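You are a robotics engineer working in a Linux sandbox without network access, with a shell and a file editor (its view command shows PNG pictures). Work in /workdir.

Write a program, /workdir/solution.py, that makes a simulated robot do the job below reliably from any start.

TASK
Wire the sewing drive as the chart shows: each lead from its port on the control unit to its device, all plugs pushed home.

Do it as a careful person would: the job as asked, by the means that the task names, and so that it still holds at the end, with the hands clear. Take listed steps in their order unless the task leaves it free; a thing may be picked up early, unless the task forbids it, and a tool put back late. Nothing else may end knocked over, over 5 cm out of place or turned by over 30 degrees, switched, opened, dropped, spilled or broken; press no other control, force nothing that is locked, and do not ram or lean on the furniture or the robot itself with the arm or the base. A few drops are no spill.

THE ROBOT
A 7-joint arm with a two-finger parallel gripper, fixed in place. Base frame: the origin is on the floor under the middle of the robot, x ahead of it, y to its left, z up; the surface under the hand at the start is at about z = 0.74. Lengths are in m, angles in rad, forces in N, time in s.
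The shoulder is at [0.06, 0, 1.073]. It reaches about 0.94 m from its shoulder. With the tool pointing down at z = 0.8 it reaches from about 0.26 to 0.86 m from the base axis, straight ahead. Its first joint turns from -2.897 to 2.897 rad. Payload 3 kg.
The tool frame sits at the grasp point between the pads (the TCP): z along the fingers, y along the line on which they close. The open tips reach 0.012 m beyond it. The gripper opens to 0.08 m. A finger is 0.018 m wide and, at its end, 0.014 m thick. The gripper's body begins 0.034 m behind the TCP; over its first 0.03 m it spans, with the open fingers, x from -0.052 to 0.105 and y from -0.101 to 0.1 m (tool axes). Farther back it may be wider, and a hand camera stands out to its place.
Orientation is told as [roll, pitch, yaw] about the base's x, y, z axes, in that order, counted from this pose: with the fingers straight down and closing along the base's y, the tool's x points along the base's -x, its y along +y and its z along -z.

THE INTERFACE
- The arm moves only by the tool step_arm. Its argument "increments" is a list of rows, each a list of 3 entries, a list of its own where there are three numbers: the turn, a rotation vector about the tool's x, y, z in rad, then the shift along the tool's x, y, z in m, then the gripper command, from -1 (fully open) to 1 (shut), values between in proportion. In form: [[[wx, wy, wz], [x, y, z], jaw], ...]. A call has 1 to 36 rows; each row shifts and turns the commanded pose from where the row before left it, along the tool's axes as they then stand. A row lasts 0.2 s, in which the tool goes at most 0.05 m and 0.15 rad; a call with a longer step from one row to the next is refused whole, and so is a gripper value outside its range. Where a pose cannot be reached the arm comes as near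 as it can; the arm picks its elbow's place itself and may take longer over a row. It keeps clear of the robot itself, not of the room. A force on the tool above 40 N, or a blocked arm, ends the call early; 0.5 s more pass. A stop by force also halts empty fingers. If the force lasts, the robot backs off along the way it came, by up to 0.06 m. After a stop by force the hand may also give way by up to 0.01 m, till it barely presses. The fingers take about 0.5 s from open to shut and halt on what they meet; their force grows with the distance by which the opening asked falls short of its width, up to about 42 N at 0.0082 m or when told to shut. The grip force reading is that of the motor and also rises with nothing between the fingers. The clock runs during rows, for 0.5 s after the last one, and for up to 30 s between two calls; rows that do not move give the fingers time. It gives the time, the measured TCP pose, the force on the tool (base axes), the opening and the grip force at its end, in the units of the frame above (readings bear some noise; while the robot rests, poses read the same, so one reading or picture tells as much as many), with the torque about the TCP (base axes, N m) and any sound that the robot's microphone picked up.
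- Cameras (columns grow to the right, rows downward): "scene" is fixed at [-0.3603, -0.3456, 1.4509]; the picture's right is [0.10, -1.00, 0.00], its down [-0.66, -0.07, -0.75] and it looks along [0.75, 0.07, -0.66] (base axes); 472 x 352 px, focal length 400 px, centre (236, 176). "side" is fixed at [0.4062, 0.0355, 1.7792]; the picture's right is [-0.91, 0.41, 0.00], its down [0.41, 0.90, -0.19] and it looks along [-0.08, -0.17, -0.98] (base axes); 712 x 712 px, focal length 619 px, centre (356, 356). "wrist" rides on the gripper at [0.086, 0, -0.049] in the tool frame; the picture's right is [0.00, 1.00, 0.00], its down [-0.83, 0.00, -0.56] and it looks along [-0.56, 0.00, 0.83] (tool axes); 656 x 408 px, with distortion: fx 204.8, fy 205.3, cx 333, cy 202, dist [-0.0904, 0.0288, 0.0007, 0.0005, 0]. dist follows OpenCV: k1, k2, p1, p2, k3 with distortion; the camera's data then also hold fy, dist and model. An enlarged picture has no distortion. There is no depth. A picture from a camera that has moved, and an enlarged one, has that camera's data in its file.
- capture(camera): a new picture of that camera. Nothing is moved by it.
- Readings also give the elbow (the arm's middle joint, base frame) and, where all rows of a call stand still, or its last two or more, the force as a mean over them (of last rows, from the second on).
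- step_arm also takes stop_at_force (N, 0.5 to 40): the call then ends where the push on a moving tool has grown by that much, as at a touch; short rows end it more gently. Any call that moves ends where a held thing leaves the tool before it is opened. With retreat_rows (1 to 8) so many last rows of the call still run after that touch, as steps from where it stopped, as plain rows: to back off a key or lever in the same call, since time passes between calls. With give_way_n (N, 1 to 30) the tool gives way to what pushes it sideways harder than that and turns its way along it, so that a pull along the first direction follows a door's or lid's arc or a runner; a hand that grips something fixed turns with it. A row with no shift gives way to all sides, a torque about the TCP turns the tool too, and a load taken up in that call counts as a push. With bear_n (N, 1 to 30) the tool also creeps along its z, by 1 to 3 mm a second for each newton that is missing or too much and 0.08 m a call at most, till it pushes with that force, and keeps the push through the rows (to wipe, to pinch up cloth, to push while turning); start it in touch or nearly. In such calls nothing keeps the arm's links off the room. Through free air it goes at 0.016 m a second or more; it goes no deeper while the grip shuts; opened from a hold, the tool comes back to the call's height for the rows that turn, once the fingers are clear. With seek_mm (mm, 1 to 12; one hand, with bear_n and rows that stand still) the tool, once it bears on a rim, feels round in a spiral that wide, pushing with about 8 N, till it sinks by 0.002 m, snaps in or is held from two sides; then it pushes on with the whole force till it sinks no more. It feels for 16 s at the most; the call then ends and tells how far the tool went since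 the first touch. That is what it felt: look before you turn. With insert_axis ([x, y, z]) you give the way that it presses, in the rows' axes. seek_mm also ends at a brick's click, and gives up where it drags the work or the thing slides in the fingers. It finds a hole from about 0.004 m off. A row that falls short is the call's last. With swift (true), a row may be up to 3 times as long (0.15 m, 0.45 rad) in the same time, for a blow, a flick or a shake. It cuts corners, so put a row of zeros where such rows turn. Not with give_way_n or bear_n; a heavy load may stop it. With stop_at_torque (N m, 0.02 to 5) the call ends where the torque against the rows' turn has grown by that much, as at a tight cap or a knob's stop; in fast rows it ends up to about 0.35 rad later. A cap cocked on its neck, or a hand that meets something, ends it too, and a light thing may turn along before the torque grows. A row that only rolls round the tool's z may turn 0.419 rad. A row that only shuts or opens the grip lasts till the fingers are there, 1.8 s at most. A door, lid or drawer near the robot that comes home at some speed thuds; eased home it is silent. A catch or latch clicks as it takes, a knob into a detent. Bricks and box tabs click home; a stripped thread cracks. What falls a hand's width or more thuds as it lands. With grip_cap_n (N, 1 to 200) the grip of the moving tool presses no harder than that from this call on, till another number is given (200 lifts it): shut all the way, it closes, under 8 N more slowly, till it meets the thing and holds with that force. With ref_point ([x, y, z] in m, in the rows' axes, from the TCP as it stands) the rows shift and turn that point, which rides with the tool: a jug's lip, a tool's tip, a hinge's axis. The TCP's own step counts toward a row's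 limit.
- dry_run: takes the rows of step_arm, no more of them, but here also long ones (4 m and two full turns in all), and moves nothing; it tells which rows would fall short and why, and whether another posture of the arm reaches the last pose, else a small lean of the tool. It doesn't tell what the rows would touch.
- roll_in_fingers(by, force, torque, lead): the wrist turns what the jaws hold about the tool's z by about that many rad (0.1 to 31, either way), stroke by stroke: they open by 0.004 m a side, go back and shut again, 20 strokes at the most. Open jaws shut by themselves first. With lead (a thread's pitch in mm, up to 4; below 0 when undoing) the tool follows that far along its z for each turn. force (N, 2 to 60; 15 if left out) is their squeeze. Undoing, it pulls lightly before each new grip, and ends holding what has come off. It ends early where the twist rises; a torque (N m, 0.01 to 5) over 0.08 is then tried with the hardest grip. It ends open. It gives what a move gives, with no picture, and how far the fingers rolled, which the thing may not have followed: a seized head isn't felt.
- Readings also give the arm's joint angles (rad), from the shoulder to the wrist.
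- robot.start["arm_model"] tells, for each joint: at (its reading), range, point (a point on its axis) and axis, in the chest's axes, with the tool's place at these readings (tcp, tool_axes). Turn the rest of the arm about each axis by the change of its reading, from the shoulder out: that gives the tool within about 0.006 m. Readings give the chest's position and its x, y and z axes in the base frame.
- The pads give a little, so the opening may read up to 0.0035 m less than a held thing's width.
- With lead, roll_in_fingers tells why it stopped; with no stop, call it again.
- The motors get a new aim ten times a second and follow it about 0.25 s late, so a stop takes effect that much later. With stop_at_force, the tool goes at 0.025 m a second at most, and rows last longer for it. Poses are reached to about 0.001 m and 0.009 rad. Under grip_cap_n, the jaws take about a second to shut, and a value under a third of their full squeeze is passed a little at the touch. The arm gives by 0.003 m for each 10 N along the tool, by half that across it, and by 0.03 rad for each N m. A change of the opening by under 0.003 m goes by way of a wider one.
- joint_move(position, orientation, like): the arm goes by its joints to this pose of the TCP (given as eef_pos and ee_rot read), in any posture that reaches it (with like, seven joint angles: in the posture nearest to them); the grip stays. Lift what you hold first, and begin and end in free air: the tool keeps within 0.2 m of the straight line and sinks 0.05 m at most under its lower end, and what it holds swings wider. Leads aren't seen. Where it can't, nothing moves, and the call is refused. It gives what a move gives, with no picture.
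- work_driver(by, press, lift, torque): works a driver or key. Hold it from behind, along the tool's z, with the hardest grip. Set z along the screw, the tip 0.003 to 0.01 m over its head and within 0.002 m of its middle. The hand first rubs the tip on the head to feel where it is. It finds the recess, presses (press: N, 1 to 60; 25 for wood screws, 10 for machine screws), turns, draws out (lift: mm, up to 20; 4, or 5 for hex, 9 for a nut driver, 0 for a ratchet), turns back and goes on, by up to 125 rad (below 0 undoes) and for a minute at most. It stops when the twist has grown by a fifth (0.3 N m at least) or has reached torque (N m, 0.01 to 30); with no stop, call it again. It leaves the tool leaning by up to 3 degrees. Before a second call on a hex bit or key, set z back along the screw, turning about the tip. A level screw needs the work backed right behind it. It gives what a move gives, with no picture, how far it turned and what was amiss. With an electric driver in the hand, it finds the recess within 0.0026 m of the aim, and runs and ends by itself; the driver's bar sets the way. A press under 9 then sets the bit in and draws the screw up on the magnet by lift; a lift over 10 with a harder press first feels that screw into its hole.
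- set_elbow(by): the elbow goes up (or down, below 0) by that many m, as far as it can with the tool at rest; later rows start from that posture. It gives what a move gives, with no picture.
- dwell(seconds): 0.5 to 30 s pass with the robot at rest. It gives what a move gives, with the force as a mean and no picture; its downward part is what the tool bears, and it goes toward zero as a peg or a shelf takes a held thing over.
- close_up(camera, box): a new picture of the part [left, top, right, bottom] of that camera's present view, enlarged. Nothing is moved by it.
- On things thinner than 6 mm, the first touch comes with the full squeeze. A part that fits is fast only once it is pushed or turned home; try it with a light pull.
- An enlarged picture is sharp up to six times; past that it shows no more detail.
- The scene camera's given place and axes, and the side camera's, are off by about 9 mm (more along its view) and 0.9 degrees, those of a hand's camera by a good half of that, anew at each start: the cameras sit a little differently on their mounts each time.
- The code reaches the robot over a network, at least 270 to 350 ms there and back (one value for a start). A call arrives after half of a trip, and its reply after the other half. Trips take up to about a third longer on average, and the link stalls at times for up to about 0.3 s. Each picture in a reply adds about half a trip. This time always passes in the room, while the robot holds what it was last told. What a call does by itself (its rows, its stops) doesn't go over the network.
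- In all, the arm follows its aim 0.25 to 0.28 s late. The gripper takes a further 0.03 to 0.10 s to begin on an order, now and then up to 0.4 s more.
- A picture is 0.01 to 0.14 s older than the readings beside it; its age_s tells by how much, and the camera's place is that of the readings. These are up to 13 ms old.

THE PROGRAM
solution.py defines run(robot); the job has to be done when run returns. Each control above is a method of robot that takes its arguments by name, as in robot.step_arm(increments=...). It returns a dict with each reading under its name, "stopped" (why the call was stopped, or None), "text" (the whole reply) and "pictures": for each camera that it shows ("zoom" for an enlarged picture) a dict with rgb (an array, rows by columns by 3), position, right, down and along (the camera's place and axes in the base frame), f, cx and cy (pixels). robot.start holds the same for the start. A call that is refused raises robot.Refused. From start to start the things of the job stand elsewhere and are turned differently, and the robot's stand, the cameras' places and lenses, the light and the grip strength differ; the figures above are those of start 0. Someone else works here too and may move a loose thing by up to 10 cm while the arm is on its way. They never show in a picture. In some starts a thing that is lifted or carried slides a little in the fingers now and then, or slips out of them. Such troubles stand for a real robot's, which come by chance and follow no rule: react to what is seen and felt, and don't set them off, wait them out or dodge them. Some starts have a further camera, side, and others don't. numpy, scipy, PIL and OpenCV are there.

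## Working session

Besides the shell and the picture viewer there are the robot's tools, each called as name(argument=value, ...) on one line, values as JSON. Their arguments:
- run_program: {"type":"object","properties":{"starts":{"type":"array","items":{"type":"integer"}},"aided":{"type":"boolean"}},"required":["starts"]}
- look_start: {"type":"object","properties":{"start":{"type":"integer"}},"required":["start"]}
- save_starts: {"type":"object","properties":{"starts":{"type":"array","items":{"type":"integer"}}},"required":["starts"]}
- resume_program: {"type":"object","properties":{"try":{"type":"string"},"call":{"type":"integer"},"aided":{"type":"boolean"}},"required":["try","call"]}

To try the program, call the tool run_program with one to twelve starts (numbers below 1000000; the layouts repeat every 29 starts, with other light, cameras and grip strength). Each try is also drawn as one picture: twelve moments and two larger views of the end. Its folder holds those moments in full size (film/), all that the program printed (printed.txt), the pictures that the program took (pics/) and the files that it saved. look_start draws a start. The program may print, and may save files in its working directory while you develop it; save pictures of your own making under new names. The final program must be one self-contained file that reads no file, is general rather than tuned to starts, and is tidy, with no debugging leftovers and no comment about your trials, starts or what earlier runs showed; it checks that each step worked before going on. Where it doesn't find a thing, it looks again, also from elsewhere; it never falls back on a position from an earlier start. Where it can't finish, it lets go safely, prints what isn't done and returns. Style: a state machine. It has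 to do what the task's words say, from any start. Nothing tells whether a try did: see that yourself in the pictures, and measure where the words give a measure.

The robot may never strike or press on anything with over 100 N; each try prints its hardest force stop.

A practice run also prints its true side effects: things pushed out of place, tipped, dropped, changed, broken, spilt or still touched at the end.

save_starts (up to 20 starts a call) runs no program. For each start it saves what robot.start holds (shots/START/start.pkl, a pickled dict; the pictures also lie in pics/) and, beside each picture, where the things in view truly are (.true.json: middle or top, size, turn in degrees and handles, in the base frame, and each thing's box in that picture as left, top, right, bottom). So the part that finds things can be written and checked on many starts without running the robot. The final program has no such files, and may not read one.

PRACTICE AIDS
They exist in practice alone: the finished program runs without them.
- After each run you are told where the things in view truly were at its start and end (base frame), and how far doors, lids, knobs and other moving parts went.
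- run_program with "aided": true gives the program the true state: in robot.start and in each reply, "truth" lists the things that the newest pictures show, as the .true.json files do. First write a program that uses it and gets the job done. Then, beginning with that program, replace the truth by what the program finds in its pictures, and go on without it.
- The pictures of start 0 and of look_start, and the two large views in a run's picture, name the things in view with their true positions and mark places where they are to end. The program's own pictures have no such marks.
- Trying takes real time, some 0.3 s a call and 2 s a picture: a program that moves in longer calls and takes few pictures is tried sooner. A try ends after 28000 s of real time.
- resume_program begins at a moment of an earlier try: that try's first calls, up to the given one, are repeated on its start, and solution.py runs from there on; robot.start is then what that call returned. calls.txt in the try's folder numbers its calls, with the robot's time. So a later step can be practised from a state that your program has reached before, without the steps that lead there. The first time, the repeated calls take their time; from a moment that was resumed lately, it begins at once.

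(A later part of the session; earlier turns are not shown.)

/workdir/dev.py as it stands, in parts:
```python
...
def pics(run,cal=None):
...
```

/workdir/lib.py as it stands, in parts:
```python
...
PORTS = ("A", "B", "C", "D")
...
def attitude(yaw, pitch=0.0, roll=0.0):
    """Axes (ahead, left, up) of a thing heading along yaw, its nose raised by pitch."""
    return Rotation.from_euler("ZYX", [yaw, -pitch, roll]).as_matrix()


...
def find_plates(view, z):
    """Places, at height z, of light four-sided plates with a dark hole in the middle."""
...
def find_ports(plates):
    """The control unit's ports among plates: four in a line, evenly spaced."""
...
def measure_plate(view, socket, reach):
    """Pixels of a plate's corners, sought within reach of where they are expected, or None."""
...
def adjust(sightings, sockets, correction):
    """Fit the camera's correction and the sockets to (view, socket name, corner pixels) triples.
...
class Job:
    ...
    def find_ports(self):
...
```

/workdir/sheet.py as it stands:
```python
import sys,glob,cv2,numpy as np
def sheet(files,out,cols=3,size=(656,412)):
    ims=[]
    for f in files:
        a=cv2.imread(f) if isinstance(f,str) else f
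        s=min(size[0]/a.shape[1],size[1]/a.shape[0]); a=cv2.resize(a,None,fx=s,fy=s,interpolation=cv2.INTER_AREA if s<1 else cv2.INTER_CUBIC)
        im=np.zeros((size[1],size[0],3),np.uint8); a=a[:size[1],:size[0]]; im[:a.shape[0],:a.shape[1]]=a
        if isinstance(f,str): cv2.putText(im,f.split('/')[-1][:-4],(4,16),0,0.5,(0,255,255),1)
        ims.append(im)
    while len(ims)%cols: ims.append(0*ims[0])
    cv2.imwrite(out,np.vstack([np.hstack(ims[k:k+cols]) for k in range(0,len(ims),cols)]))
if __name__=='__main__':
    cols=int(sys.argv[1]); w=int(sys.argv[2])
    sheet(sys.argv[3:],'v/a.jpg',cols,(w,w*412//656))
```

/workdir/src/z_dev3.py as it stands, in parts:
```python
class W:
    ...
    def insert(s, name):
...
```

run_program(starts=[10,11,12,13,14,15,16,17,18,19,20,21], aided=true)

```text
start 10: the program ran to its end; ended at 817 s after 413 calls; force stops 0; side effects: none; picture: runs/018_start10/film.png
truly, at the start (base frame, m): green lead middle [0.235, -0.248, 0.745]; green plug middle [0.345, -0.28, 0.748], turned -141.0 degrees; green plug middle [0.238, -0.362, 0.748], turned -141.0 degrees; yellow lead middle [0.382, 0.036, 0.742]; yellow plug middle [0.49, 0.011, 0.748], turned -139.0 degrees; yellow plug middle [0.392, -0.075, 0.748], turned -139.0 degrees; red lead middle [0.054, -0.325, 0.743]; red plug middle [0.158, -0.37, 0.748], turned -148.0 degrees; red plug middle [0.047, -0.438, 0.748], turned -148.0 degrees; blue lead middle [0.276, -0.224, 0.743]; blue plug middle [0.387, -0.234, 0.748], turned -132.0 degrees; blue plug middle [0.301, -0.332, 0.748], turned -131.0 degrees; wiring chart middle [0.649, -0.451, 0.873], turned -123.0 degrees
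truly, at the end (base frame, m): green lead middle [0.438, -0.123, 0.767]; green plug middle [0.566, -0.107, 0.776], turned -135.0 degrees; green plug middle [0.418, -0.254, 0.776], turned -135.0 degrees; yellow lead middle [0.264, -0.291, 0.758]; yellow plug middle [0.386, -0.284, 0.776], turned -135.0 degrees; yellow plug middle [0.257, -0.413, 0.776], turned -135.0 degrees; red lead middle [0.369, -0.19, 0.758]; red plug middle [0.495, -0.177, 0.776], turned -135.0 degrees; red plug middle [0.356, -0.317, 0.776], turned -135.0 degrees; blue lead middle [0.2, -0.36, 0.76]; blue plug middle [0.323, -0.346, 0.776], turned -135.0 degrees; blue plug middle [0.183, -0.487, 0.776], turned -135.0 degrees; pink footbed middle [0.021, -0.551, 0.762], turned -135.0 degrees; heel strap middle [0.109, -0.661, 0.771], turned -135.0 degrees; cork midsole middle [-0.043, -0.615, 0.766], turned -135.0 degrees; instep strap middle [0.061, -0.73, 0.774], turned -135.0 degrees
T 203 GRASP_PLUG something lies under the fingers
END 8 1 413

start 11: the program ran to its end; ended at 647 s after 366 calls; force stops 0; side effects: none; picture: runs/018_start11/film.png
truly, at the start (base frame, m): green lead middle [0.2, 0.322, 0.745]; green plug middle [0.162, 0.43, 0.748], turned -15.0 degrees; green plug middle [0.288, 0.393, 0.748], turned -16.0 degrees; yellow lead middle [-0.026, 0.571, 0.743]; yellow plug middle [0.014, 0.675, 0.748], turned -57.0 degrees; yellow plug middle [0.085, 0.567, 0.748], turned -57.0 degrees; red lead middle [0.261, 0.194, 0.743]; red plug middle [0.326, 0.286, 0.748], turned -70.0 degrees; red plug middle [0.37, 0.164, 0.748], turned -70.0 degrees; blue lead middle [0.116, 0.402, 0.743]; blue plug middle [0.137, 0.511, 0.748], turned -47.0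 degrees; blue plug middle [0.226, 0.416, 0.748], turned -47.0 degrees; pink footbed middle [0.551, 0.092, 0.762], turned -45.0 degrees; heel strap middle [0.661, 0.18, 0.771], turned -45.0 degrees; cork midsole middle [0.615, 0.028, 0.766], turned -45.0 degrees; instep strap middle [0.73, 0.132, 0.774], turned -45.0 degrees
truly, at the end (base frame, m): green lead middle [0.123, 0.509, 0.758]; green plug middle [0.106, 0.637, 0.776], turned -45.0 degrees; green plug middle [0.251, 0.487, 0.775], turned -48.0 degrees; yellow lead middle [0.291, 0.333, 0.76]; yellow plug middle [0.284, 0.455, 0.776], turned -44.0 degrees; yellow plug middle [0.413, 0.328, 0.776], turned -45.0 degrees; red lead middle [0.21, 0.474, 0.771]; red plug middle [0.147, 0.566, 0.748], turned -58.0 degrees; red plug middle [0.315, 0.427, 0.776], turned -48.0 degrees; blue lead middle [0.36, 0.268, 0.763]; blue plug middle [0.346, 0.394, 0.776], turned -45.0 degrees; blue plug middle [0.487, 0.254, 0.776], turned -45.0 degrees
T 316 PUSH_HOME a move was cut short
T 321 CHOOSE the free green plug cannot be taken
T 325 CHOOSE the free green plug cannot be taken
T 329 CHOOSE the free green plug cannot be taken
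T 333 CHOOSE the free green plug cannot be taken
T 337 CHOOSE the free green plug cannot be taken
T 341 CHOOSE the free green plug cannot be taken
T 345 CHOOSE the free green plug cannot be taken
T 349 CHOOSE the free green plug cannot be taken
T 353 CHOOSE the free green plug cannot be taken
T 357 CHOOSE the free green plug cannot be taken
T 361 CHOOSE the free green plug cannot be taken
T 365 CHOOSE the free green plug cannot be taken
Not done: the green lead is not plugged into A.
END 7 13 366

start 12: the program ran to its end; ended at 688 s after 352 calls; force stops 0; side effects: none; picture: runs/018_start12/film.png
truly, at the start (base frame, m): green lead middle [0.3, 0.17, 0.743]; green plug middle [0.312, 0.283, 0.748], turned -41.0 degrees; green plug middle [0.41, 0.197, 0.748], turned -41.0 degrees; yellow lead middle [0.1, 0.455, 0.743]; yellow plug middle [0.075, 0.563, 0.748], turned -23.0 degrees; yellow plug middle [0.195, 0.514, 0.748], turned -23.0 degrees; red lead middle [0.437, 0.043, 0.743]; red plug middle [0.462, 0.153, 0.748], turned -47.0 degrees; red plug middle [0.55, 0.057, 0.748], turned -47.0 degrees; blue lead middle [0.196, 0.362, 0.743]; blue plug middle [0.232, 0.468, 0.748], turned -55.0 degrees; blue plug middle [0.307, 0.362, 0.748], turned -55.0 degrees
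truly, at the end (base frame, m): green lead middle [0.194, 0.438, 0.767]; green plug middle [0.177, 0.566, 0.776], turned -45.0 degrees; green plug middle [0.325, 0.418, 0.776], turned -45.0 degrees; yellow lead middle [0.36, 0.264, 0.761]; yellow plug middle [0.354, 0.386, 0.776], turned -45.0 degrees; yellow plug middle [0.483, 0.257, 0.776], turned -45.0 degrees; red lead middle [0.259, 0.368, 0.762]; red plug middle [0.248, 0.495, 0.776], turned -45.0 degrees; red plug middle [0.387, 0.356, 0.776], turned -45.0 degrees; blue lead middle [0.432, 0.198, 0.763]; blue plug middle [0.417, 0.324, 0.776], turned -45.0 degrees; blue plug middle [0.558, 0.183, 0.776], turned -45.0 degrees; pink footbed middle [0.622, 0.021, 0.762], turned -45.0 degrees; heel strap middle [0.732, 0.109, 0.771], turned -45.0 degrees; cork midsole middle [0.686, -0.043, 0.766], turned -45.0 degrees; instep strap middle [0.801, 0.062, 0.774], turned -45.0 degrees
END 8 0 352

start 13: the program ran to its end; ended at 748 s after 389 calls; force stops 0; side effects: none; picture: runs/018_start13/film.png
truly, at the start (base frame, m): green lead middle [0.282, 0.208, 0.744]; green plug middle [0.292, 0.321, 0.748], turned -40.0 degrees; green plug middle [0.391, 0.237, 0.748], turned -40.0 degrees; yellow lead middle [0.073, 0.359, 0.743]; yellow plug middle [0.067, 0.47, 0.748], turned -33.0 degrees; yellow plug middle [0.177, 0.4, 0.748], turned -33.0 degrees; red lead middle [0.445, 0.113, 0.743]; red plug middle [0.453, 0.226, 0.748], turned -39.0 degrees; red plug middle [0.554, 0.144, 0.748], turned -39.0 degrees; blue lead middle [0.225, 0.258, 0.743]; blue plug middle [0.233, 0.369, 0.748], turned -40.0 degrees; blue plug middle [0.333, 0.286, 0.748], turned -40.0 degrees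; pink footbed middle [0.657, -0.014, 0.762], turned -45.0 degrees; heel strap middle [0.767, 0.074, 0.771], turned -45.0 degrees
truly, at the end (base frame, m): green lead middle [0.23, 0.402, 0.766]; green plug middle [0.212, 0.531, 0.776], turned -45.0 degrees; green plug middle [0.36, 0.383, 0.776], turned -45.0 degrees; yellow lead middle [0.428, 0.277, 0.804]; yellow plug middle [0.39, 0.35, 0.776], turned -45.0 degrees; yellow plug middle [0.518, 0.222, 0.776], turned -47.0 degrees; red lead middle [0.295, 0.332, 0.763]; red plug middle [0.283, 0.46, 0.776], turned -45.0 degrees; red plug middle [0.422, 0.321, 0.776], turned -45.0 degrees; blue lead middle [0.47, 0.162, 0.758]; blue plug middle [0.452, 0.288, 0.776], turned -45.0 degrees; blue plug middle [0.593, 0.147, 0.776], turned -45.0 degrees; pink footbed middle [0.657, -0.014, 0.762], turned -45.0 degrees; heel strap middle [0.767, 0.074, 0.771], turned -45.0 degrees; cork midsole middle [0.721, -0.078, 0.766], turned -45.0 degrees; instep strap middle [0.837, 0.026, 0.774], turned -45.0 degrees
END 8 0 389

start 14: the program ran to its end; ended at 764 s after 380 calls; force stops 0; side effects: none; picture: runs/018_start14/film.png
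truly, at the start (base frame, m): green lead middle [0.337, 0.153, 0.743]; green plug middle [0.299, 0.26, 0.748], turned -16.0 degrees; green plug middle [0.425, 0.225, 0.748], turned -16.0 degrees; yellow lead middle [0.074, 0.417, 0.743]; yellow plug middle [0.056, 0.528, 0.748], turned -26.0 degrees; yellow plug middle [0.172, 0.47, 0.748], turned -26.0 degrees; red lead middle [0.406, 0.048, 0.743]; red plug middle [0.432, 0.158, 0.748], turned -48.0 degrees; red plug middle [0.519, 0.061, 0.748], turned -48.0 degrees; blue lead middle [0.244, 0.29, 0.743]; blue plug middle [0.232, 0.389, 0.748], turned -21.0 degrees; blue plug middle [0.353, 0.342, 0.748], turned -21.0 degrees; pink footbed middle [0.622, 0.021, 0.762], turned -45.0 degrees; cork midsole middle [0.686, -0.043, 0.766], turned -45.0 degrees; sole board middle [0.686, -0.042, 0.75], turned -45.0 degrees; heel strap middle [0.732, 0.109, 0.771], turned -45.0 degrees
truly, at the end (base frame, m): green lead middle [0.195, 0.437, 0.764]; green plug middle [0.177, 0.566, 0.776], turned -45.0 degrees; green plug middle [0.325, 0.418, 0.775], turned -45.0 degrees; yellow lead middle [0.36, 0.263, 0.763]; yellow plug middle [0.355, 0.386, 0.776], turned -45.0 degrees; yellow plug middle [0.483, 0.257, 0.776], turned -45.0 degrees; red lead middle [0.26, 0.369, 0.76]; red plug middle [0.248, 0.495, 0.776], turned -45.0 degrees; red plug middle [0.387, 0.356, 0.776], turned -46.0 degrees; blue lead middle [0.424, 0.205, 0.765]; blue plug middle [0.417, 0.324, 0.776], turned -45.0 degrees; blue plug middle [0.557, 0.183, 0.775], turned -45.0 degrees; pink footbed middle [0.622, 0.021, 0.762], turned -45.0 degrees; heel strap middle [0.732, 0.109, 0.771], turned -45.0 degrees; cork midsole middle [0.686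, -0.043, 0.766], turned -45.0 degrees; instep strap middle [0.801, 0.062, 0.774], turned -45.0 degrees
T 283 ENTER_SOCKET the blue plug does not enter D
END 8 1 380

start 15: the program ran to its end; ended at 279 s after 182 calls; force stops 0; side effects: none; picture: runs/018_start15/film.png
truly, at the start (base frame, m): green lead middle [0.317, 0.207, 0.744]; green plug middle [0.341, 0.319, 0.748], turned -45.0 degrees; green plug middle [0.428, 0.222, 0.748], turned -48.0 degrees; yellow lead middle [0.139, 0.401, 0.743]; yellow plug middle [0.132, 0.513, 0.748], turned -32.0 degrees; yellow plug middle [0.242, 0.443, 0.748], turned -32.0 degrees; red lead middle [0.503, -0.024, 0.743]; red plug middle [0.53, 0.085, 0.748], turned -49.0 degrees; red plug middle [0.615, -0.013, 0.748], turned -49.0 degrees; blue lead middle [0.297, 0.262, 0.743]; blue plug middle [0.301, 0.374, 0.748], turned -37.0 degrees; blue plug middle [0.404, 0.295, 0.748], turned -37.0 degrees; pink footbed middle [0.693, -0.049, 0.762], turned -45.0 degrees
truly, at the end (base frame, m): green lead middle [0.317, 0.207, 0.744]; green plug middle [0.341, 0.319, 0.748], turned -45.0 degrees; green plug middle [0.428, 0.222, 0.748], turned -48.0 degrees; yellow lead middle [0.139, 0.401, 0.743]; yellow plug middle [0.132, 0.513, 0.748], turned -32.0 degrees; yellow plug middle [0.242, 0.443, 0.748], turned -32.0 degrees; red lead middle [0.503, -0.024, 0.743]; red plug middle [0.53, 0.085, 0.748], turned -49.0 degrees; red plug middle [0.615, -0.013, 0.748], turned -49.0 degrees; blue lead middle [0.297, 0.262, 0.743]; blue plug middle [0.301, 0.374, 0.748], turned -37.0 degrees; blue plug middle [0.404, 0.295, 0.748], turned -37.0 degrees; wiring chart middle [0.597, 0.526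, 0.873], turned -49.0 degrees
T 12 CALIBRATE the ports were not seen clearly
T 26 CALIBRATE the ports were not seen clearly
T 40 CALIBRATE the ports were not seen clearly
T 54 CALIBRATE the ports were not seen clearly
T 68 CALIBRATE the ports were not seen clearly
T 82 CALIBRATE the ports were not seen clearly
T 96 CALIBRATE the ports were not seen clearly
T 110 CALIBRATE the ports were not seen clearly
T 124 CALIBRATE the ports were not seen clearly
T 138 CALIBRATE the ports were not seen clearly
T 152 CALIBRATE the ports were not seen clearly
T 166 CALIBRATE the ports were not seen clearly
T 180 CALIBRATE the ports were not seen clearly
Not done: the green lead is not plugged into treadle.
Not done: the green lead is not plugged into A.
Not done: the yellow lead is not plugged into lamp.
Not done: the yellow lead is not plugged into B.
Not done: the red lead is not plugged into motor.
Not done: the red lead is not plugged into C.
Not done: the blue lead is not plugged into lift.
Not done: the blue lead is not plugged into D.
END 0 13 182

start 16: the program ran to its end; ended at 603 s after 319 calls; force stops 0; side effects: none; picture: runs/018_start16/film.png
truly, at the start (base frame, m): green lead middle [0.205, 0.33, 0.743]; green plug middle [0.25, 0.434, 0.748], turned -56.0 degrees; green plug middle [0.317, 0.323, 0.748], turned -59.0 degrees; yellow lead middle [0.009, 0.405, 0.742]; yellow plug middle [0.013, 0.517, 0.748], turned -38.0 degrees; yellow plug middle [0.116, 0.437, 0.748], turned -38.0 degrees; red lead middle [0.442, 0.059, 0.743]; red plug middle [0.421, 0.17, 0.748], turned -25.0 degrees; red plug middle [0.539, 0.115, 0.748], turned -25.0 degrees; blue lead middle [0.198, 0.354, 0.745]; blue plug middle [0.212, 0.464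, 0.748], turned -42.0 degrees; blue plug middle [0.306, 0.379, 0.748], turned -44.0 degrees; wiring chart middle [0.479, 0.666, 0.873], turned -53.0 degrees
truly, at the end (base frame, m): green lead middle [0.16, 0.472, 0.767]; green plug middle [0.142, 0.601, 0.776], turned -45.0 degrees; green plug middle [0.289, 0.454, 0.776], turned -45.0 degrees; yellow lead middle [0.325, 0.299, 0.763]; yellow plug middle [0.319, 0.421, 0.776], turned -45.0 degrees; yellow plug middle [0.448, 0.293, 0.776], turned -46.0 degrees; red lead middle [0.224, 0.403, 0.763]; red plug middle [0.212, 0.531, 0.776], turned -45.0 degrees; red plug middle [0.352, 0.391, 0.776], turned -45.0 degrees; blue lead middle [0.394, 0.233, 0.766]; blue plug middle [0.382, 0.359, 0.776], turned -45.0 degrees; blue plug middle [0.522, 0.218, 0.776], turned -45.0 degrees; pink footbed middle [0.587, 0.057, 0.762], turned -45.0 degrees; heel strap middle [0.696, 0.145, 0.771], turned -45.0 degrees; cork midsole middle [0.651, -0.007, 0.766], turned -45.0 degrees; instep strap middle [0.766, 0.097, 0.774], turned -45.0 degrees
T 50 SURVEY it found no way there; nothing moved
END 8 1 318

start 17: the program ran to its end; ended at 824 s after 415 calls; force stops 1, the hardest at 40 N; side effects: none; picture: runs/018_start17/film.png
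truly, at the start (base frame, m): green lead middle [0.397, 0.226, 0.743]; green plug middle [0.443, 0.329, 0.748], turned -59.0 degrees; green plug middle [0.51, 0.218, 0.748], turned -59.0 degrees; yellow lead middle [0.192, 0.369, 0.744]; yellow plug middle [0.219, 0.475, 0.748], turned -48.0 degrees; yellow plug middle [0.305, 0.379, 0.748], turned -52.0 degrees; red lead middle [0.523, 0.019, 0.743]; red plug middle [0.48, 0.123, 0.748], turned -13.0 degrees; red plug middle [0.607, 0.095, 0.748], turned -13.0 degrees; blue lead middle [0.262, 0.325, 0.743]; blue plug middle [0.278, 0.435, 0.748], turned -43.0 degrees; blue plug middle [0.371, 0.345, 0.748], turned -45.0 degrees
truly, at the end (base frame, m): green lead middle [0.27, 0.437, 0.766]; green plug middle [0.248, 0.566, 0.776], turned -45.0 degrees; green plug middle [0.396, 0.418, 0.776], turned -45.0 degrees; yellow lead middle [0.431, 0.264, 0.761]; yellow plug middle [0.425, 0.386, 0.776], turned -45.0 degrees; yellow plug middle [0.554, 0.257, 0.776], turned -45.0 degrees; red lead middle [0.331, 0.369, 0.759]; red plug middle [0.319, 0.495, 0.776], turned -45.0 degrees; red plug middle [0.458, 0.356, 0.776], turned -45.0 degrees; blue lead middle [0.502, 0.198, 0.763]; blue plug middle [0.488, 0.324, 0.776], turned -45.0 degrees; blue plug middle [0.628, 0.183, 0.776], turned -45.0 degrees; pink footbed middle [0.693, 0.021, 0.762], turned -45.0 degrees; heel strap middle [0.802, 0.109, 0.771], turned -45.0 degrees; cork midsole middle [0.757, -0.043, 0.766], turned -45.0 degrees; instep strap middle [0.872, 0.062, 0.774], turned -45.0 degrees
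T 62 CARRY_LEAD a move was cut short
END 8 1 415

start 18: the program ran to its end; ended at 297 s after 182 calls; force stops 0; side effects: none; picture: runs/018_start18/film.png
truly, at the start (base frame, m): green lead middle [0.406, 0.155, 0.743]; green plug middle [0.437, 0.264, 0.748], turned -51.0 degrees; green plug middle [0.519, 0.163, 0.748], turned -51.0 degrees; yellow lead middle [0.238, 0.287, 0.744]; yellow plug middle [0.255, 0.397, 0.748], turned -44.0 degrees; yellow plug middle [0.348, 0.306, 0.748], turned -45.0 degrees; red lead middle [0.551, -0.004, 0.743]; red plug middle [0.558, 0.108, 0.748], turned -39.0 degrees; red plug middle [0.66, 0.027, 0.748], turned -39.0 degrees; blue lead middle [0.316, 0.293, 0.743]; blue plug middle [0.32, 0.405, 0.748], turned -38.0 degrees; blue plug middle [0.423, 0.325, 0.748], turned -38.0 degrees
truly, at the end (base frame, m): green lead middle [0.406, 0.155, 0.743]; green plug middle [0.437, 0.264, 0.748], turned -51.0 degrees; green plug middle [0.519, 0.163, 0.748], turned -51.0 degrees; yellow lead middle [0.238, 0.287, 0.744]; yellow plug middle [0.255, 0.397, 0.748], turned -44.0 degrees; yellow plug middle [0.348, 0.306, 0.748], turned -45.0 degrees; red lead middle [0.551, -0.004, 0.743]; red plug middle [0.558, 0.108, 0.748], turned -39.0 degrees; red plug middle [0.66, 0.027, 0.748], turned -39.0 degrees; blue lead middle [0.316, 0.293, 0.743]; blue plug middle [0.32, 0.405, 0.748], turned -38.0 degrees; blue plug middle [0.423, 0.325, 0.748], turned -38.0 degrees; wiring chart middle [0.739, 0.442, 0.873], turned -45.0 degrees
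T 12 CALIBRATE the ports were not seen clearly
T 26 CALIBRATE the ports were not seen clearly
T 40 CALIBRATE the ports were not seen clearly
T 54 CALIBRATE the ports were not seen clearly
T 68 CALIBRATE the ports were not seen clearly
T 82 CALIBRATE the ports were not seen clearly
T 96 CALIBRATE the ports were not seen clearly
T 110 CALIBRATE the ports were not seen clearly
T 124 CALIBRATE the ports were not seen clearly
T 138 CALIBRATE the ports were not seen clearly
T 152 CALIBRATE the ports were not seen clearly
T 166 CALIBRATE the ports were not seen clearly
T 180 CALIBRATE the ports were not seen clearly
Not done: the green lead is not plugged into treadle.
Not done: the green lead is not plugged into A.
Not done: the yellow lead is not plugged into lamp.
Not done: the yellow lead is not plugged into B.
Not done: the red lead is not plugged into motor.
Not done: the red lead is not plugged into C.
Not done: the blue lead is not plugged into lift.
Not done: the blue lead is not plugged into D.
END 0 13 182

start 19: the program ran to its end; ended at 280 s after 182 calls; force stops 0; side effects: none; picture: runs/018_start19/film.png
truly, at the start (base frame, m): green lead middle [0.393, 0.135, 0.743]; green plug middle [0.356, 0.241, 0.748], turned -16.0 degrees; green plug middle [0.481, 0.206, 0.748], turned -16.0 degrees; yellow lead middle [0.112, 0.445, 0.743]; yellow plug middle [0.141, 0.553, 0.748], turned -51.0 degrees; yellow plug middle [0.224, 0.453, 0.748], turned -51.0 degrees; red lead middle [0.493, -0.012, 0.743]; red plug middle [0.493, 0.101, 0.748], turned -35.0 degrees; red plug middle [0.599, 0.026, 0.748], turned -35.0 degrees; blue lead middle [0.219, 0.331, 0.743]; blue plug middle [0.267, 0.432, 0.748], turned -61.0 degrees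; blue plug middle [0.33, 0.318, 0.748], turned -61.0 degrees
truly, at the end (base frame, m): green lead middle [0.393, 0.135, 0.743]; green plug middle [0.356, 0.241, 0.748], turned -16.0 degrees; green plug middle [0.481, 0.206, 0.748], turned -16.0 degrees; yellow lead middle [0.112, 0.445, 0.743]; yellow plug middle [0.141, 0.553, 0.748], turned -51.0 degrees; yellow plug middle [0.224, 0.453, 0.748], turned -51.0 degrees; red lead middle [0.493, -0.012, 0.743]; red plug middle [0.493, 0.101, 0.748], turned -35.0 degrees; red plug middle [0.599, 0.026, 0.748], turned -35.0 degrees; blue lead middle [0.219, 0.331, 0.743]; blue plug middle [0.267, 0.432, 0.748], turned -61.0 degrees; blue plug middle [0.33, 0.318, 0.748], turned -61.0 degrees; wiring chart middle [0.638, 0.545, 0.873], turned -48.0 degrees
T 12 CALIBRATE the ports were not seen clearly
T 26 CALIBRATE the ports were not seen clearly
T 40 CALIBRATE the ports were not seen clearly
T 54 CALIBRATE the ports were not seen clearly
T 68 CALIBRATE the ports were not seen clearly
T 82 CALIBRATE the ports were not seen clearly
T 96 CALIBRATE the ports were not seen clearly
T 110 CALIBRATE the ports were not seen clearly
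T 124 CALIBRATE the ports were not seen clearly
T 138 CALIBRATE the ports were not seen clearly
T 152 CALIBRATE the ports were not seen clearly
T 166 CALIBRATE the ports were not seen clearly
T 180 CALIBRATE the ports were not seen clearly
Not done: the green lead is not plugged into treadle.
Not done: the green lead is not plugged into A.
Not done: the yellow lead is not plugged into lamp.
Not done: the yellow lead is not plugged into B.
Not done: the red lead is not plugged into motor.
Not done: the red lead is not plugged into C.
Not done: the blue lead is not plugged into lift.
Not done: the blue lead is not plugged into D.
END 0 13 182

start 20: the program ran to its end; ended at 744 s after 403 calls; force stops 0; side effects: none; picture: runs/018_start20/film.png
truly, at the start (base frame, m): green lead middle [0.302, 0.25, 0.743]; green plug middle [0.386, 0.317, 0.748], turned -87.0 degrees; green plug middle [0.401, 0.213, 0.748], turned -74.0 degrees; yellow lead middle [0.117, 0.511, 0.743]; yellow plug middle [0.125, 0.622, 0.748], turned -40.0 degrees; yellow plug middle [0.225, 0.538, 0.748], turned -40.0 degrees; red lead middle [0.457, 0.119, 0.743]; red plug middle [0.521, 0.212, 0.748], turned -70.0 degrees; red plug middle [0.566, 0.09, 0.748], turned -70.0 degrees; blue lead middle [0.252, 0.363, 0.743]; blue plug middle [0.247, 0.472, 0.748], turned -36.0 degrees; blue plug middle [0.358, 0.404, 0.748], turned -34.0 degrees; pink footbed middle [0.657, 0.057, 0.762], turned -45.0 degrees; cork midsole middle [0.721, -0.007, 0.766], turned -45.0 degrees; sole board middle [0.721, -0.007, 0.75], turned -45.0 degrees; heel strap middle [0.767, 0.145, 0.771], turned -45.0 degrees
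truly, at the end (base frame, m): green lead middle [0.23, 0.472, 0.767]; green plug middle [0.212, 0.601, 0.776], turned -45.0 degrees; green plug middle [0.36, 0.454, 0.776], turned -45.0 degrees; yellow lead middle [0.428, 0.342, 0.804]; yellow plug middle [0.39, 0.421, 0.776], turned -45.0 degrees; yellow plug middle [0.519, 0.292, 0.776], turned -44.0 degrees; red lead middle [0.295, 0.403, 0.764]; red plug middle [0.283, 0.531, 0.776], turned -45.0 degrees; red plug middle [0.422, 0.392, 0.776], turned -45.0 degrees; blue lead middle [0.47, 0.235, 0.757]; blue plug middle [0.452, 0.359, 0.776], turned -45.0 degrees; blue plug middle [0.593, 0.218, 0.776], turned -45.0 degrees; pink footbed middle [0.657, 0.057, 0.762], turned -45.0 degrees; heel strap middle [0.767, 0.145, 0.771], turned -45.0 degrees; cork midsole middle [0.721, -0.007, 0.766], turned -45.0 degrees; instep strap middle [0.837, 0.097, 0.774], turned -45.0 degrees
END 8 1 403

start 21: the program ran to its end; ended at 286 s after 130 calls; force stops 0; side effects: none; picture: runs/018_start21/film.png
truly, at the start (base frame, m): green lead middle [0.275, -0.149, 0.745]; green plug middle [0.348, -0.242, 0.748], turned -173.0 degrees; green plug middle [0.222, -0.24, 0.748], turned -169.0 degrees; yellow lead middle [0.394, -0.05, 0.743]; yellow plug middle [0.497, -0.009, 0.748], turned -104.0 degrees; yellow plug middle [0.466, -0.135, 0.748], turned -104.0 degrees; red lead middle [0.081, -0.267, 0.742]; red plug middle [0.17, -0.336, 0.748], turned -163.0 degrees; red plug middle [0.046, -0.375, 0.748], turned -163.0 degrees; blue lead middle [0.277, -0.163, 0.743]; blue plug middle [0.39, -0.169, 0.748], turned -131.0 degrees; blue plug middle [0.299, -0.274, 0.748], turned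 -131.0 degrees
truly, at the end (base frame, m): green lead middle [0.275, -0.149, 0.745]; green plug middle [0.348, -0.242, 0.748], turned -173.0 degrees; green plug middle [0.222, -0.24, 0.748], turned -169.0 degrees; yellow lead middle [0.155, -0.299, 0.743]; yellow plug middle [0.254, -0.33, 0.748], turned -147.0 degrees; yellow plug middle [0.173, -0.405, 0.748], turned -133.0 degrees; red lead middle [0.361, -0.279, 0.77]; red plug middle [0.347, -0.318, 0.748], turned 103.0 degrees; red plug middle [0.315, -0.306, 0.748], turned -108.0 degrees; blue lead middle [0.277, -0.163, 0.743]; blue plug middle [0.39, -0.169, 0.748], turned -131.0 degrees; blue plug middle [0.299, -0.274, 0.748], turned -131.0 degrees
T 44 PINCH_CABLE the red cable was missed
T 60 CARRY_LEAD a move was cut short
T 89 CHOOSE a lead is out of reach
T 93 CHOOSE a lead is out of reach
T 97 CHOOSE a lead is out of reach
T 101 CHOOSE a lead is out of reach
T 105 CHOOSE a lead is out of reach
T 109 CHOOSE a lead is out of reach
T 113 CHOOSE a lead is out of reach
T 117 CHOOSE a lead is out of reach
T 121 CHOOSE a lead is out of reach
T 125 CHOOSE a lead is out of reach
T 129 CHOOSE a lead is out of reach
Not done: the green lead is not plugged into treadle.
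Not done: the green lead is not plugged into A.
Not done: the yellow lead is not plugged into lamp.
Not done: the yellow lead is not plugged into B.
Not done: the red lead is not plugged into motor.
Not done: the red lead is not plugged into C.
Not done: the blue lead is not plugged into lift.
Not done: the blue lead is not plugged into D.
END 0 13 130
```

```bash
cd /workdir; cat src/c_sockets.py; python3 - <<'E'
import dev,cv2
from sheet import sheet
ims=[]
for r in (15,18,19):
    P=dev.pics('runs/018_start%d'%r)
    for n in (2,4,8,12): ims.append(P[n].rgb[...,::-1].copy())
sheet(ims,'v/a.jpg',4,(450,282))
E
```

```text
# ---------------------------------------------------------------- seeing the sockets

class Socket:
    """The middle of a socket's plate and the heading along which a plug goes in."""

    def __init__(self, p, yaw):
        self.p, self.yaw = np.array(p, float), float(yaw)

    def on_face(self, across, up):
        left = heading(self.yaw + np.pi / 2)
        return self.p + np.asarray(across)[..., None] * left + np.asarray(up)[..., None] * UP

    def corners(self, scale=1.0):
        signs = np.array([[-1, -1], [1, -1], [1, 1], [-1, 1]])
        return self.on_face(*(signs * PLATE_HALF * scale).T)


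def find_plates(view, z):
    """Places, at height z, of light four-sided plates with a dark hole in the middle."""
    grey = cv2.GaussianBlur(view.rgb.astype(np.float32).mean(2), (0, 0), 0.6)
    places = []
    for level in np.geomspace(20, 245, 30):
        contours, tree = cv2.findContours((grey > level).astype(np.uint8), cv2.RETR_CCOMP,
                                          cv2.CHAIN_APPROX_NONE)
        for hole, links in zip(contours, [] if tree is None else tree[0]):
            if links[3] < 0:
                continue
            rim = contours[links[3]]
            outer, inner = cv2.moments(rim), cv2.moments(hole)
            area = outer["m00"]
            if area < 50 or not 0.03 < inner["m00"] / area < 0.45:
                continue
            middle = np.array([outer["m10"], outer["m01"]]) / area
            hole_middle = np.array([inner["m10"], inner["m01"]]) / inner["m00"]
            if (norm(middle - hole_middle) > 0.09 * np.sqrt(area)
                    or area < 0.88 * cv2.contourArea(cv2.convexHull(rim))):
                continue
            place = view.on_level(middle, z)
            ray = view.rays(middle)
            depth = (place - view.p) @ view.axes[:, 2]
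            size = np.sqrt(area / norm(ray[:2])) * depth / view.f
            if 0.0145 < size < 0.026 and all(norm(place - other) > 0.01 for other in places):
                places.append(place)
    return places


def find_ports(plates):
    """The control unit's ports among plates: four in a line, evenly spaced."""
    plates = np.reshape(plates, (-1, 3))
    for left, right in itertools.permutations(plates, 2):
        yaw = bearing(left - right) - np.pi / 2
        ports = np.linspace(left, right, len(PORTS))
        if (abs(norm(left - right) / (3 * PORT_PITCH) - 1) < 0.1 and heading(yaw) @ left > 0
                and norm(plates[:, None] - ports).min(0).max() < 0.005):
            return {name: Socket(p, yaw) for name, p in zip(PORTS, ports)}
    return None


def measure_plate(view, socket, reach):
    """Pixels of a plate's corners, sought within reach of where they are expected, or None."""
    cell = 1e-4
    half = (PLATE_HALF / cell).round().astype(int)
    margin = 15
    extent = half + margin + int(reach / cell)
    across, up = np.meshgrid(*(np.arange(-e, e + 1) * cell for e in extent))
    grey = view.rgb.astype(np.float32).mean(2)
    patch = np.log(sample(grey, view.project(socket.on_face(across, up))) + 10)
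    pattern = np.zeros(2 * (half[::-1] + margin) + 1, np.float32)
    pattern[margin:-margin, margin:-margin] = 1
    x, y = half + margin
    pattern[y - 35:y + 36, x - 40:x + 41] = 0
    _, match, _, corner = cv2.minMaxLoc(cv2.matchTemplate(patch, pattern, cv2.TM_CCOEFF_NORMED))
    if match < 0.5:
        return None
    middle = np.array(corner) + half + margin
    patch = cv2.GaussianBlur(np.exp(patch), (0, 0), 2)
    lines = {}
    for axis, side in itertools.product((0, 1), (-1, 1)):
        slope = -side * np.gradient(patch, axis=1 - axis)
        slope = slope if axis == 0 else slope.T
        places = middle[1 - axis] + np.arange(-half[1 - axis] + 25, half[1 - axis] - 24, 5)
        first = middle[axis] + side * half[axis] - margin
        edge = np.array([first + peak(slope[k, first:first + 2 * margin + 1]) for k in places])
        line = np.polyfit(places, edge, 1)
        if np.std(edge - np.polyval(line, places)) > 1.2:
            return None
        lines[axis, side] = line
    found = []
    for sx, sy in ((-1, -1), (1, -1), (1, 1), (-1, 1)):
        (a, b), (c, d) = lines[0, sx], lines[1, sy]
        x = (a * d + b) / (1 - a * c)
        found.append([x, c * x + d])
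    pixels = view.project(socket.on_face(*((np.array(found) - extent) * cell).T))
    return pixels if view.shows(pixels, 2).all() else None


def adjust(sightings, sockets, correction):
    """Fit the camera's correction and the sockets to (view, socket name, corner pixels) triples.

    Returns the correction, the sockets and each sighting's misfit in pixels."""
    devices = [name for name in sockets if name not in PORTS]
    unit = np.mean([sockets[name].p for name in PORTS], axis=0)
    guess = np.r_[correction, unit, sockets["A"].yaw,
                  np.ravel([np.r_[sockets[name].p[:2], sockets[name].yaw] for name in devices])]
    spread = np.r_[[0.01] * 3, [0.02] * 3, [0.03, 0.03, 0.03, 0.2], [0.03, 0.03, 0.2] * len(devices)]

    def unpack(x):
        control = Socket(x[6:9], x[9])
        found = {name: Socket(control.on_face((1.5 - k) * PORT_PITCH, 0.0), x[9])
                 for k, name in enumerate(PORTS)}
        for name, (px, py, yaw) in zip(devices, x[10:].reshape(-1, 3)):
            found[name] = Socket([px, py, x[8]], yaw)
        return found

    def misfit(x):
        corners = {name: socket.corners() for name, socket in unpack(x).items()}
        for view in {view for view, _, _ in sightings}:
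            view.correct(x[:6])
        errors = [(view.project(corners[name]) - pixels).ravel() for view, name, pixels in sightings]
        return np.concatenate(errors + [0.3 * (x - guess) / spread])

    x = least_squares(misfit, guess, x_scale=spread, loss="soft_l1", f_scale=0.7).x
    errors = misfit(x)[:8 * len(sightings)].reshape(-1, 8)
    return x[:6], unpack(x), np.sqrt(np.mean(errors ** 2, axis=1))


def guess_direction(picture):
    """Bearing of the green and blue things that a fixed camera shows within the arm's reach."""
    view = View(picture)
    logs = np.log(cv2.GaussianBlur(view.rgb, (0, 0), 0.8).astype(np.float32) + 8)
    r, g, b = np.moveaxis(logs - np.median(logs - logs.mean(2, keepdims=True), axis=(0, 1)), 2, 0)
    rows, columns = np.nonzero((g - np.maximum(r, b) > 0.25) | ((b - r > 0.7) & (b - g > 0.3)))
    places = view.on_level(np.c_[columns, rows], NOMINAL_TABLE_Z)
    places = places[norm(places[:, :2]) < 0.7]
    return bearing(np.median(places, axis=0)) if len(places) > 10 else 0.0
```

View /workdir/v/a.jpg

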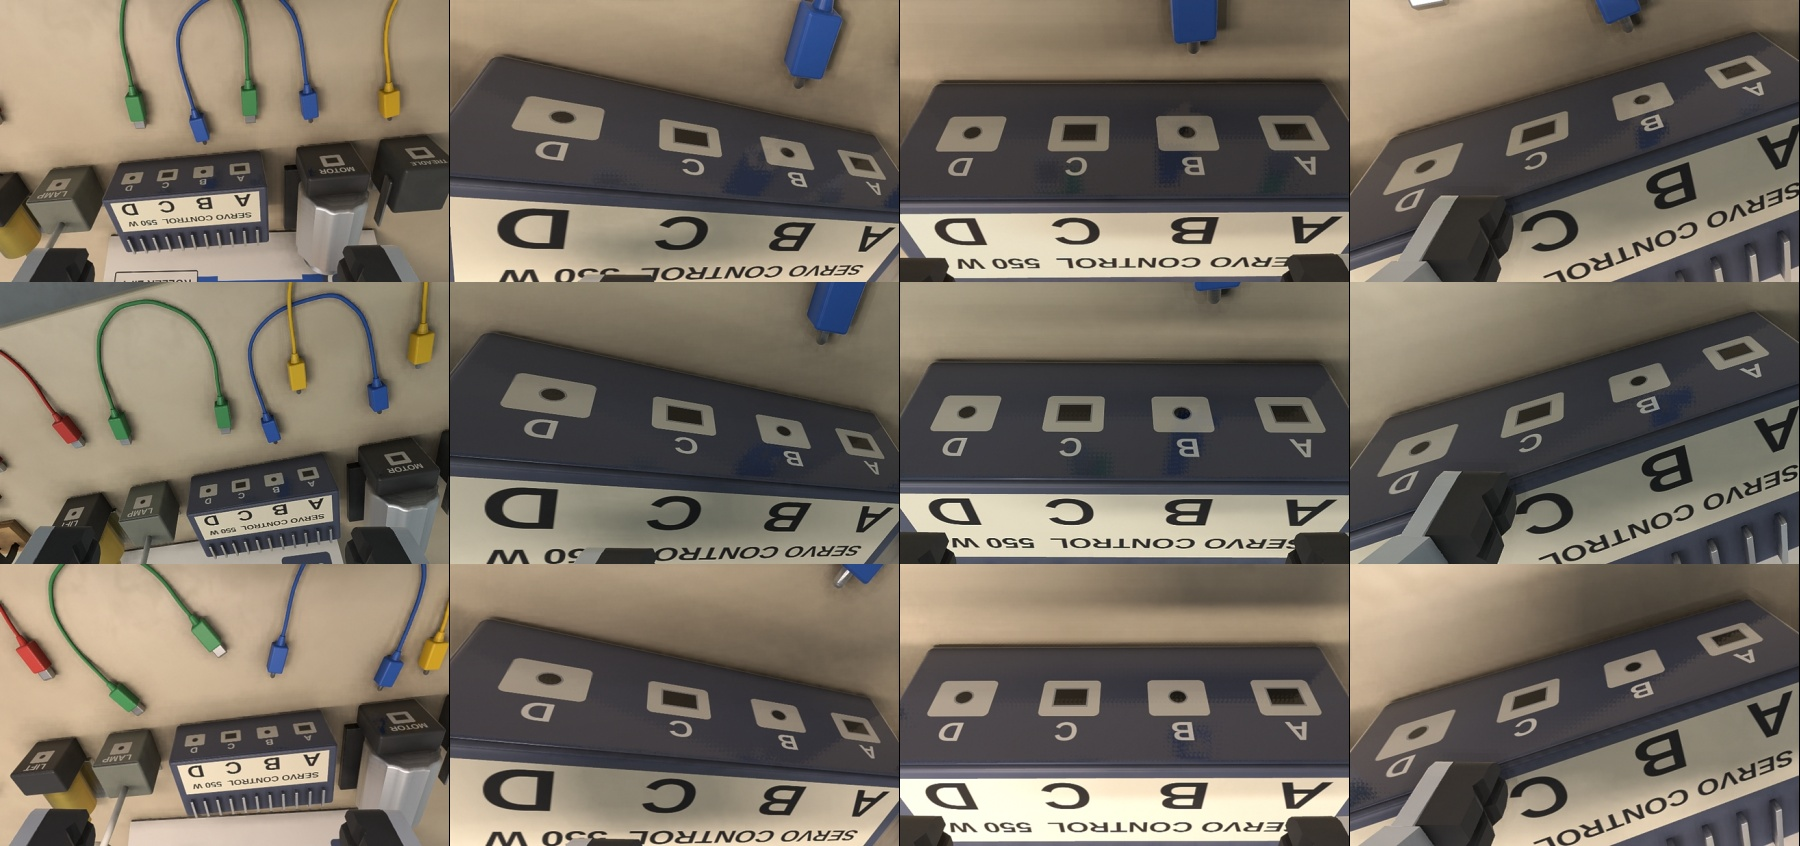

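```bash
cd /workdir && cat > /tmp/cal.py <<'E'
import sys; sys.path.insert(0,'/workdir')
import dev,lib,numpy as np
from lib import *
for r in sys.argv[1:]:
    P=dev.pics('runs/'+r,np.zeros(6)); z=0.776
    S=find_ports(find_plates(P[2],z)); cal=np.zeros(6)
    print(r,S['A'].p.round(4),S['D'].p.round(4),round(S['A'].yaw,3))
    for reach in (0.012,0.003):
        sg=[(P[n],k,measure_plate(P[n],S[k],reach)) for n in (4,6,8,10,12) for k in PORTS]
        print(''.join('x' if s[2] is not None else '.' for s in sg))
        sg=[s for s in sg if s[2] is not None]
        if len(sg)>=8:
            cal,S,e=adjust(sg,S,cal); print(cal.round(4),S['A'].p.round(4),round(S['A'].yaw,3),e.round(1))
E
python3 /tmp/cal.py 018_start15 018_start18 018_start19 018_start12
```

```text
018_start15 [0.4125 0.3591 0.776 ] [0.5101 0.264  0.776 ] 0.799
.x.x.....x..........
....................
018_start18 [0.4462 0.3963 0.776 ] [0.5418 0.3003 0.776 ] 0.783
.x.x.....x...x......
.........x..........
018_start19 [0.3747 0.397  0.776 ] [0.4709 0.3008 0.776 ] 0.785
.x.x...x...x........
....................
018_start12 [0.3316 0.4354 0.776 ] [0.4257 0.3419 0.776 ] 0.789
.xxx.xxxxxxxxxx.xxxx
[-0.0047  0.0002  0.0001  0.0045 -0.0063  0.0033] [0.335  0.4281 0.7762] 0.786 [0.3 0.3 0.3 0.3 0.3 0.2 0.4 0.4 0.5 0.7 0.4 0.2 0.3 0.3 0.3 0.3 0.3]
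.xxxxxxxxxxxxxx.xxxx
[-0.0047  0.0002  0.0001  0.0042 -0.006   0.0033] [0.3351 0.4282 0.7762] 0.785 [0.3 0.3 0.3 0.3 0.3 0.3 0.2 0.4 0.4 0.5 0.7 0.4 0.2 0.3 0.3 0.3 0.3 0.4]
```

```bash
cd /workdir && cat > /tmp/cal2.py <<'E'
import sys; sys.path.insert(0,'/workdir')
import dev,lib,numpy as np
from lib import *
for r in sys.argv[1:]:
    P=dev.pics('runs/'+r,np.zeros(6)); z=0.776
    S=find_ports(find_plates(P[2],z)); cal=np.zeros(6)
    sg=[]
    for n in (4,6,8,10,12):
        pl=find_plates(P[n],z); T=find_ports(pl)
        print(r,n,len(pl),T and ((T['A'].p-S['A'].p)@attitude(S['A'].yaw)*1e3).round(1),T and round(T['A'].yaw,3),end=' | ')
        if T:
            s=[(P[n],k,measure_plate(P[n],T[k],0.004)) for k in PORTS]; print(''.join('x' if q[2] is not None else '.' for q in s),end=''); sg+=[q for q in s if q[2] is not None]
        print()
    if len(sg)>=6:
        cal,S,e=adjust(sg,S,cal); print(cal.round(4),S['A'].p.round(4),round(S['A'].yaw,3),e.round(1))
        sg=[(P[n],k,measure_plate(P[n],S[k],0.003)) for n in (4,6,8,10,12) for k in PORTS]
        print(''.join('x' if s[2] is not None else '.' for s in sg))
        sg=[s for s in sg if s[2] is not None]
        cal,S,e=adjust(sg,S,cal); print(cal.round(4),S['A'].p.round(4),round(S['A'].yaw,3),e.round(1))
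E
python3 /tmp/cal2.py 018_start15 018_start18 018_start19 018_start12
```

```text
018_start15 4 4 [-1.6  3.1  0. ] 0.791 | .xxx
018_start15 6 4 [-2.8  7.5  0. ] 0.796 | xx.x
018_start15 8 4 [-2.5  4.4  0. ] 0.797 | .x.x
018_start15 10 4 [-3.7  5.5  0. ] 0.799 | .x..
018_start15 12 4 [-3.4  1.7  0. ] 0.795 | xx.x
[ 0.0016 -0.0014  0.006   0.0059  0.0046  0.0086] [0.4062 0.3569 0.7759] 0.785 [0.3 0.2 0.4 0.4 0.3 0.3 0.5 0.3 0.7 0.3 0.2 0.3]
.xxxxxxxxxxxxxxxxxxx
[ 0.0014 -0.0012  0.006   0.0071  0.0047  0.0073] [0.4062 0.3568 0.7758] 0.787 [0.3 0.3 0.6 0.3 0.3 0.3 0.3 0.6 0.5 0.3 0.4 0.5 0.5 0.5 0.5 0.3 0.2 0.2
 0.3]
018_start18 4 4 [-3.   1.4  0. ] 0.779 | .x.x
018_start18 6 4 [-2.5  6.6  0. ] 0.781 | .x.x
018_start18 8 4 [-2.3  3.9  0. ] 0.78 | .x.x
018_start18 10 4 [-3.1  5.   0. ] 0.782 | .x..
018_start18 12 4 [-3.2  1.5  0. ] 0.781 | .x.x
[-0.0003 -0.0002  0.0069  0.0049  0.0054 -0.0041] [0.4418 0.393  0.7759] 0.785 [0.4 0.7 0.3 0.3 0.4 0.4 0.4 0.3 0.5]
.xxxxxxxxxxxxxx.xxxx
[-0.0003 -0.0003  0.0069  0.0045  0.0057 -0.0035] [0.4419 0.3931 0.7758] 0.784 [0.4 0.4 0.7 0.4 0.3 0.3 0.3 0.4 0.4 0.4 0.4 0.5 0.4 0.3 0.3 0.3 0.3 0.5]
018_start19 4 4 [-2.3 -0.1  0. ] 0.777 | .xxx
018_start19 6 4 [-2.2  5.   0. ] 0.784 | .x.x
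018_start19 8 4 [-2.3  1.5  0. ] 0.783 | .x.x
018_start19 10 4 [-3.6  2.3  0. ] 0.789 | .x..
018_start19 12 4 [-4.  -1.3  0. ] 0.782 | .xxx
[ 0.0021 -0.0008  0.0063  0.0081  0.0008 -0.0037] [0.3702 0.3922 0.7756] 0.788 [0.3 0.3 0.3 0.4 0.3 0.4 0.3 0.5 0.3 0.3 0.4]
.xxxxxxxxxxxxxx.xxxx
[ 0.0022 -0.0006  0.0063  0.0094 -0.0001 -0.0036] [0.3701 0.3921 0.7756] 0.788 [0.3 0.3 0.4 0.4 0.4 0.3 0.3 0.4 0.4 0.2 0.4 0.6 0.3 0.2 0.3 0.4 0.3 0.4]
018_start12 4 4 [-2.3 -0.   0. ] 0.786 | .xxx
018_start12 6 4 [-3.8 -1.6  0. ] 0.788 | xxxx
018_start12 8 4 [-1.4 -1.   0. ] 0.79 | xxxx
018_start12 10 4 [-0.8 -2.   0. ] 0.791 | xxx.
018_start12 12 4 [ 0.6 -1.4  0. ] 0.787 | xxxx
[-0.0047  0.0002  0.0001  0.0042 -0.006   0.0033] [0.3351 0.4282 0.7762] 0.785 [0.3 0.3 0.3 0.3 0.3 0.3 0.2 0.4 0.4 0.5 0.7 0.4 0.2 0.3 0.3 0.3 0.3 0.4]
.xxxxxxxxxxxxxx.xxxx
[-0.0047  0.0002  0.0001  0.0042 -0.006   0.0033] [0.3351 0.4282 0.7762] 0.785 [0.3 0.3 0.3 0.3 0.3 0.3 0.2 0.4 0.4 0.5 0.7 0.4 0.2 0.3 0.3 0.3 0.3 0.4]
```

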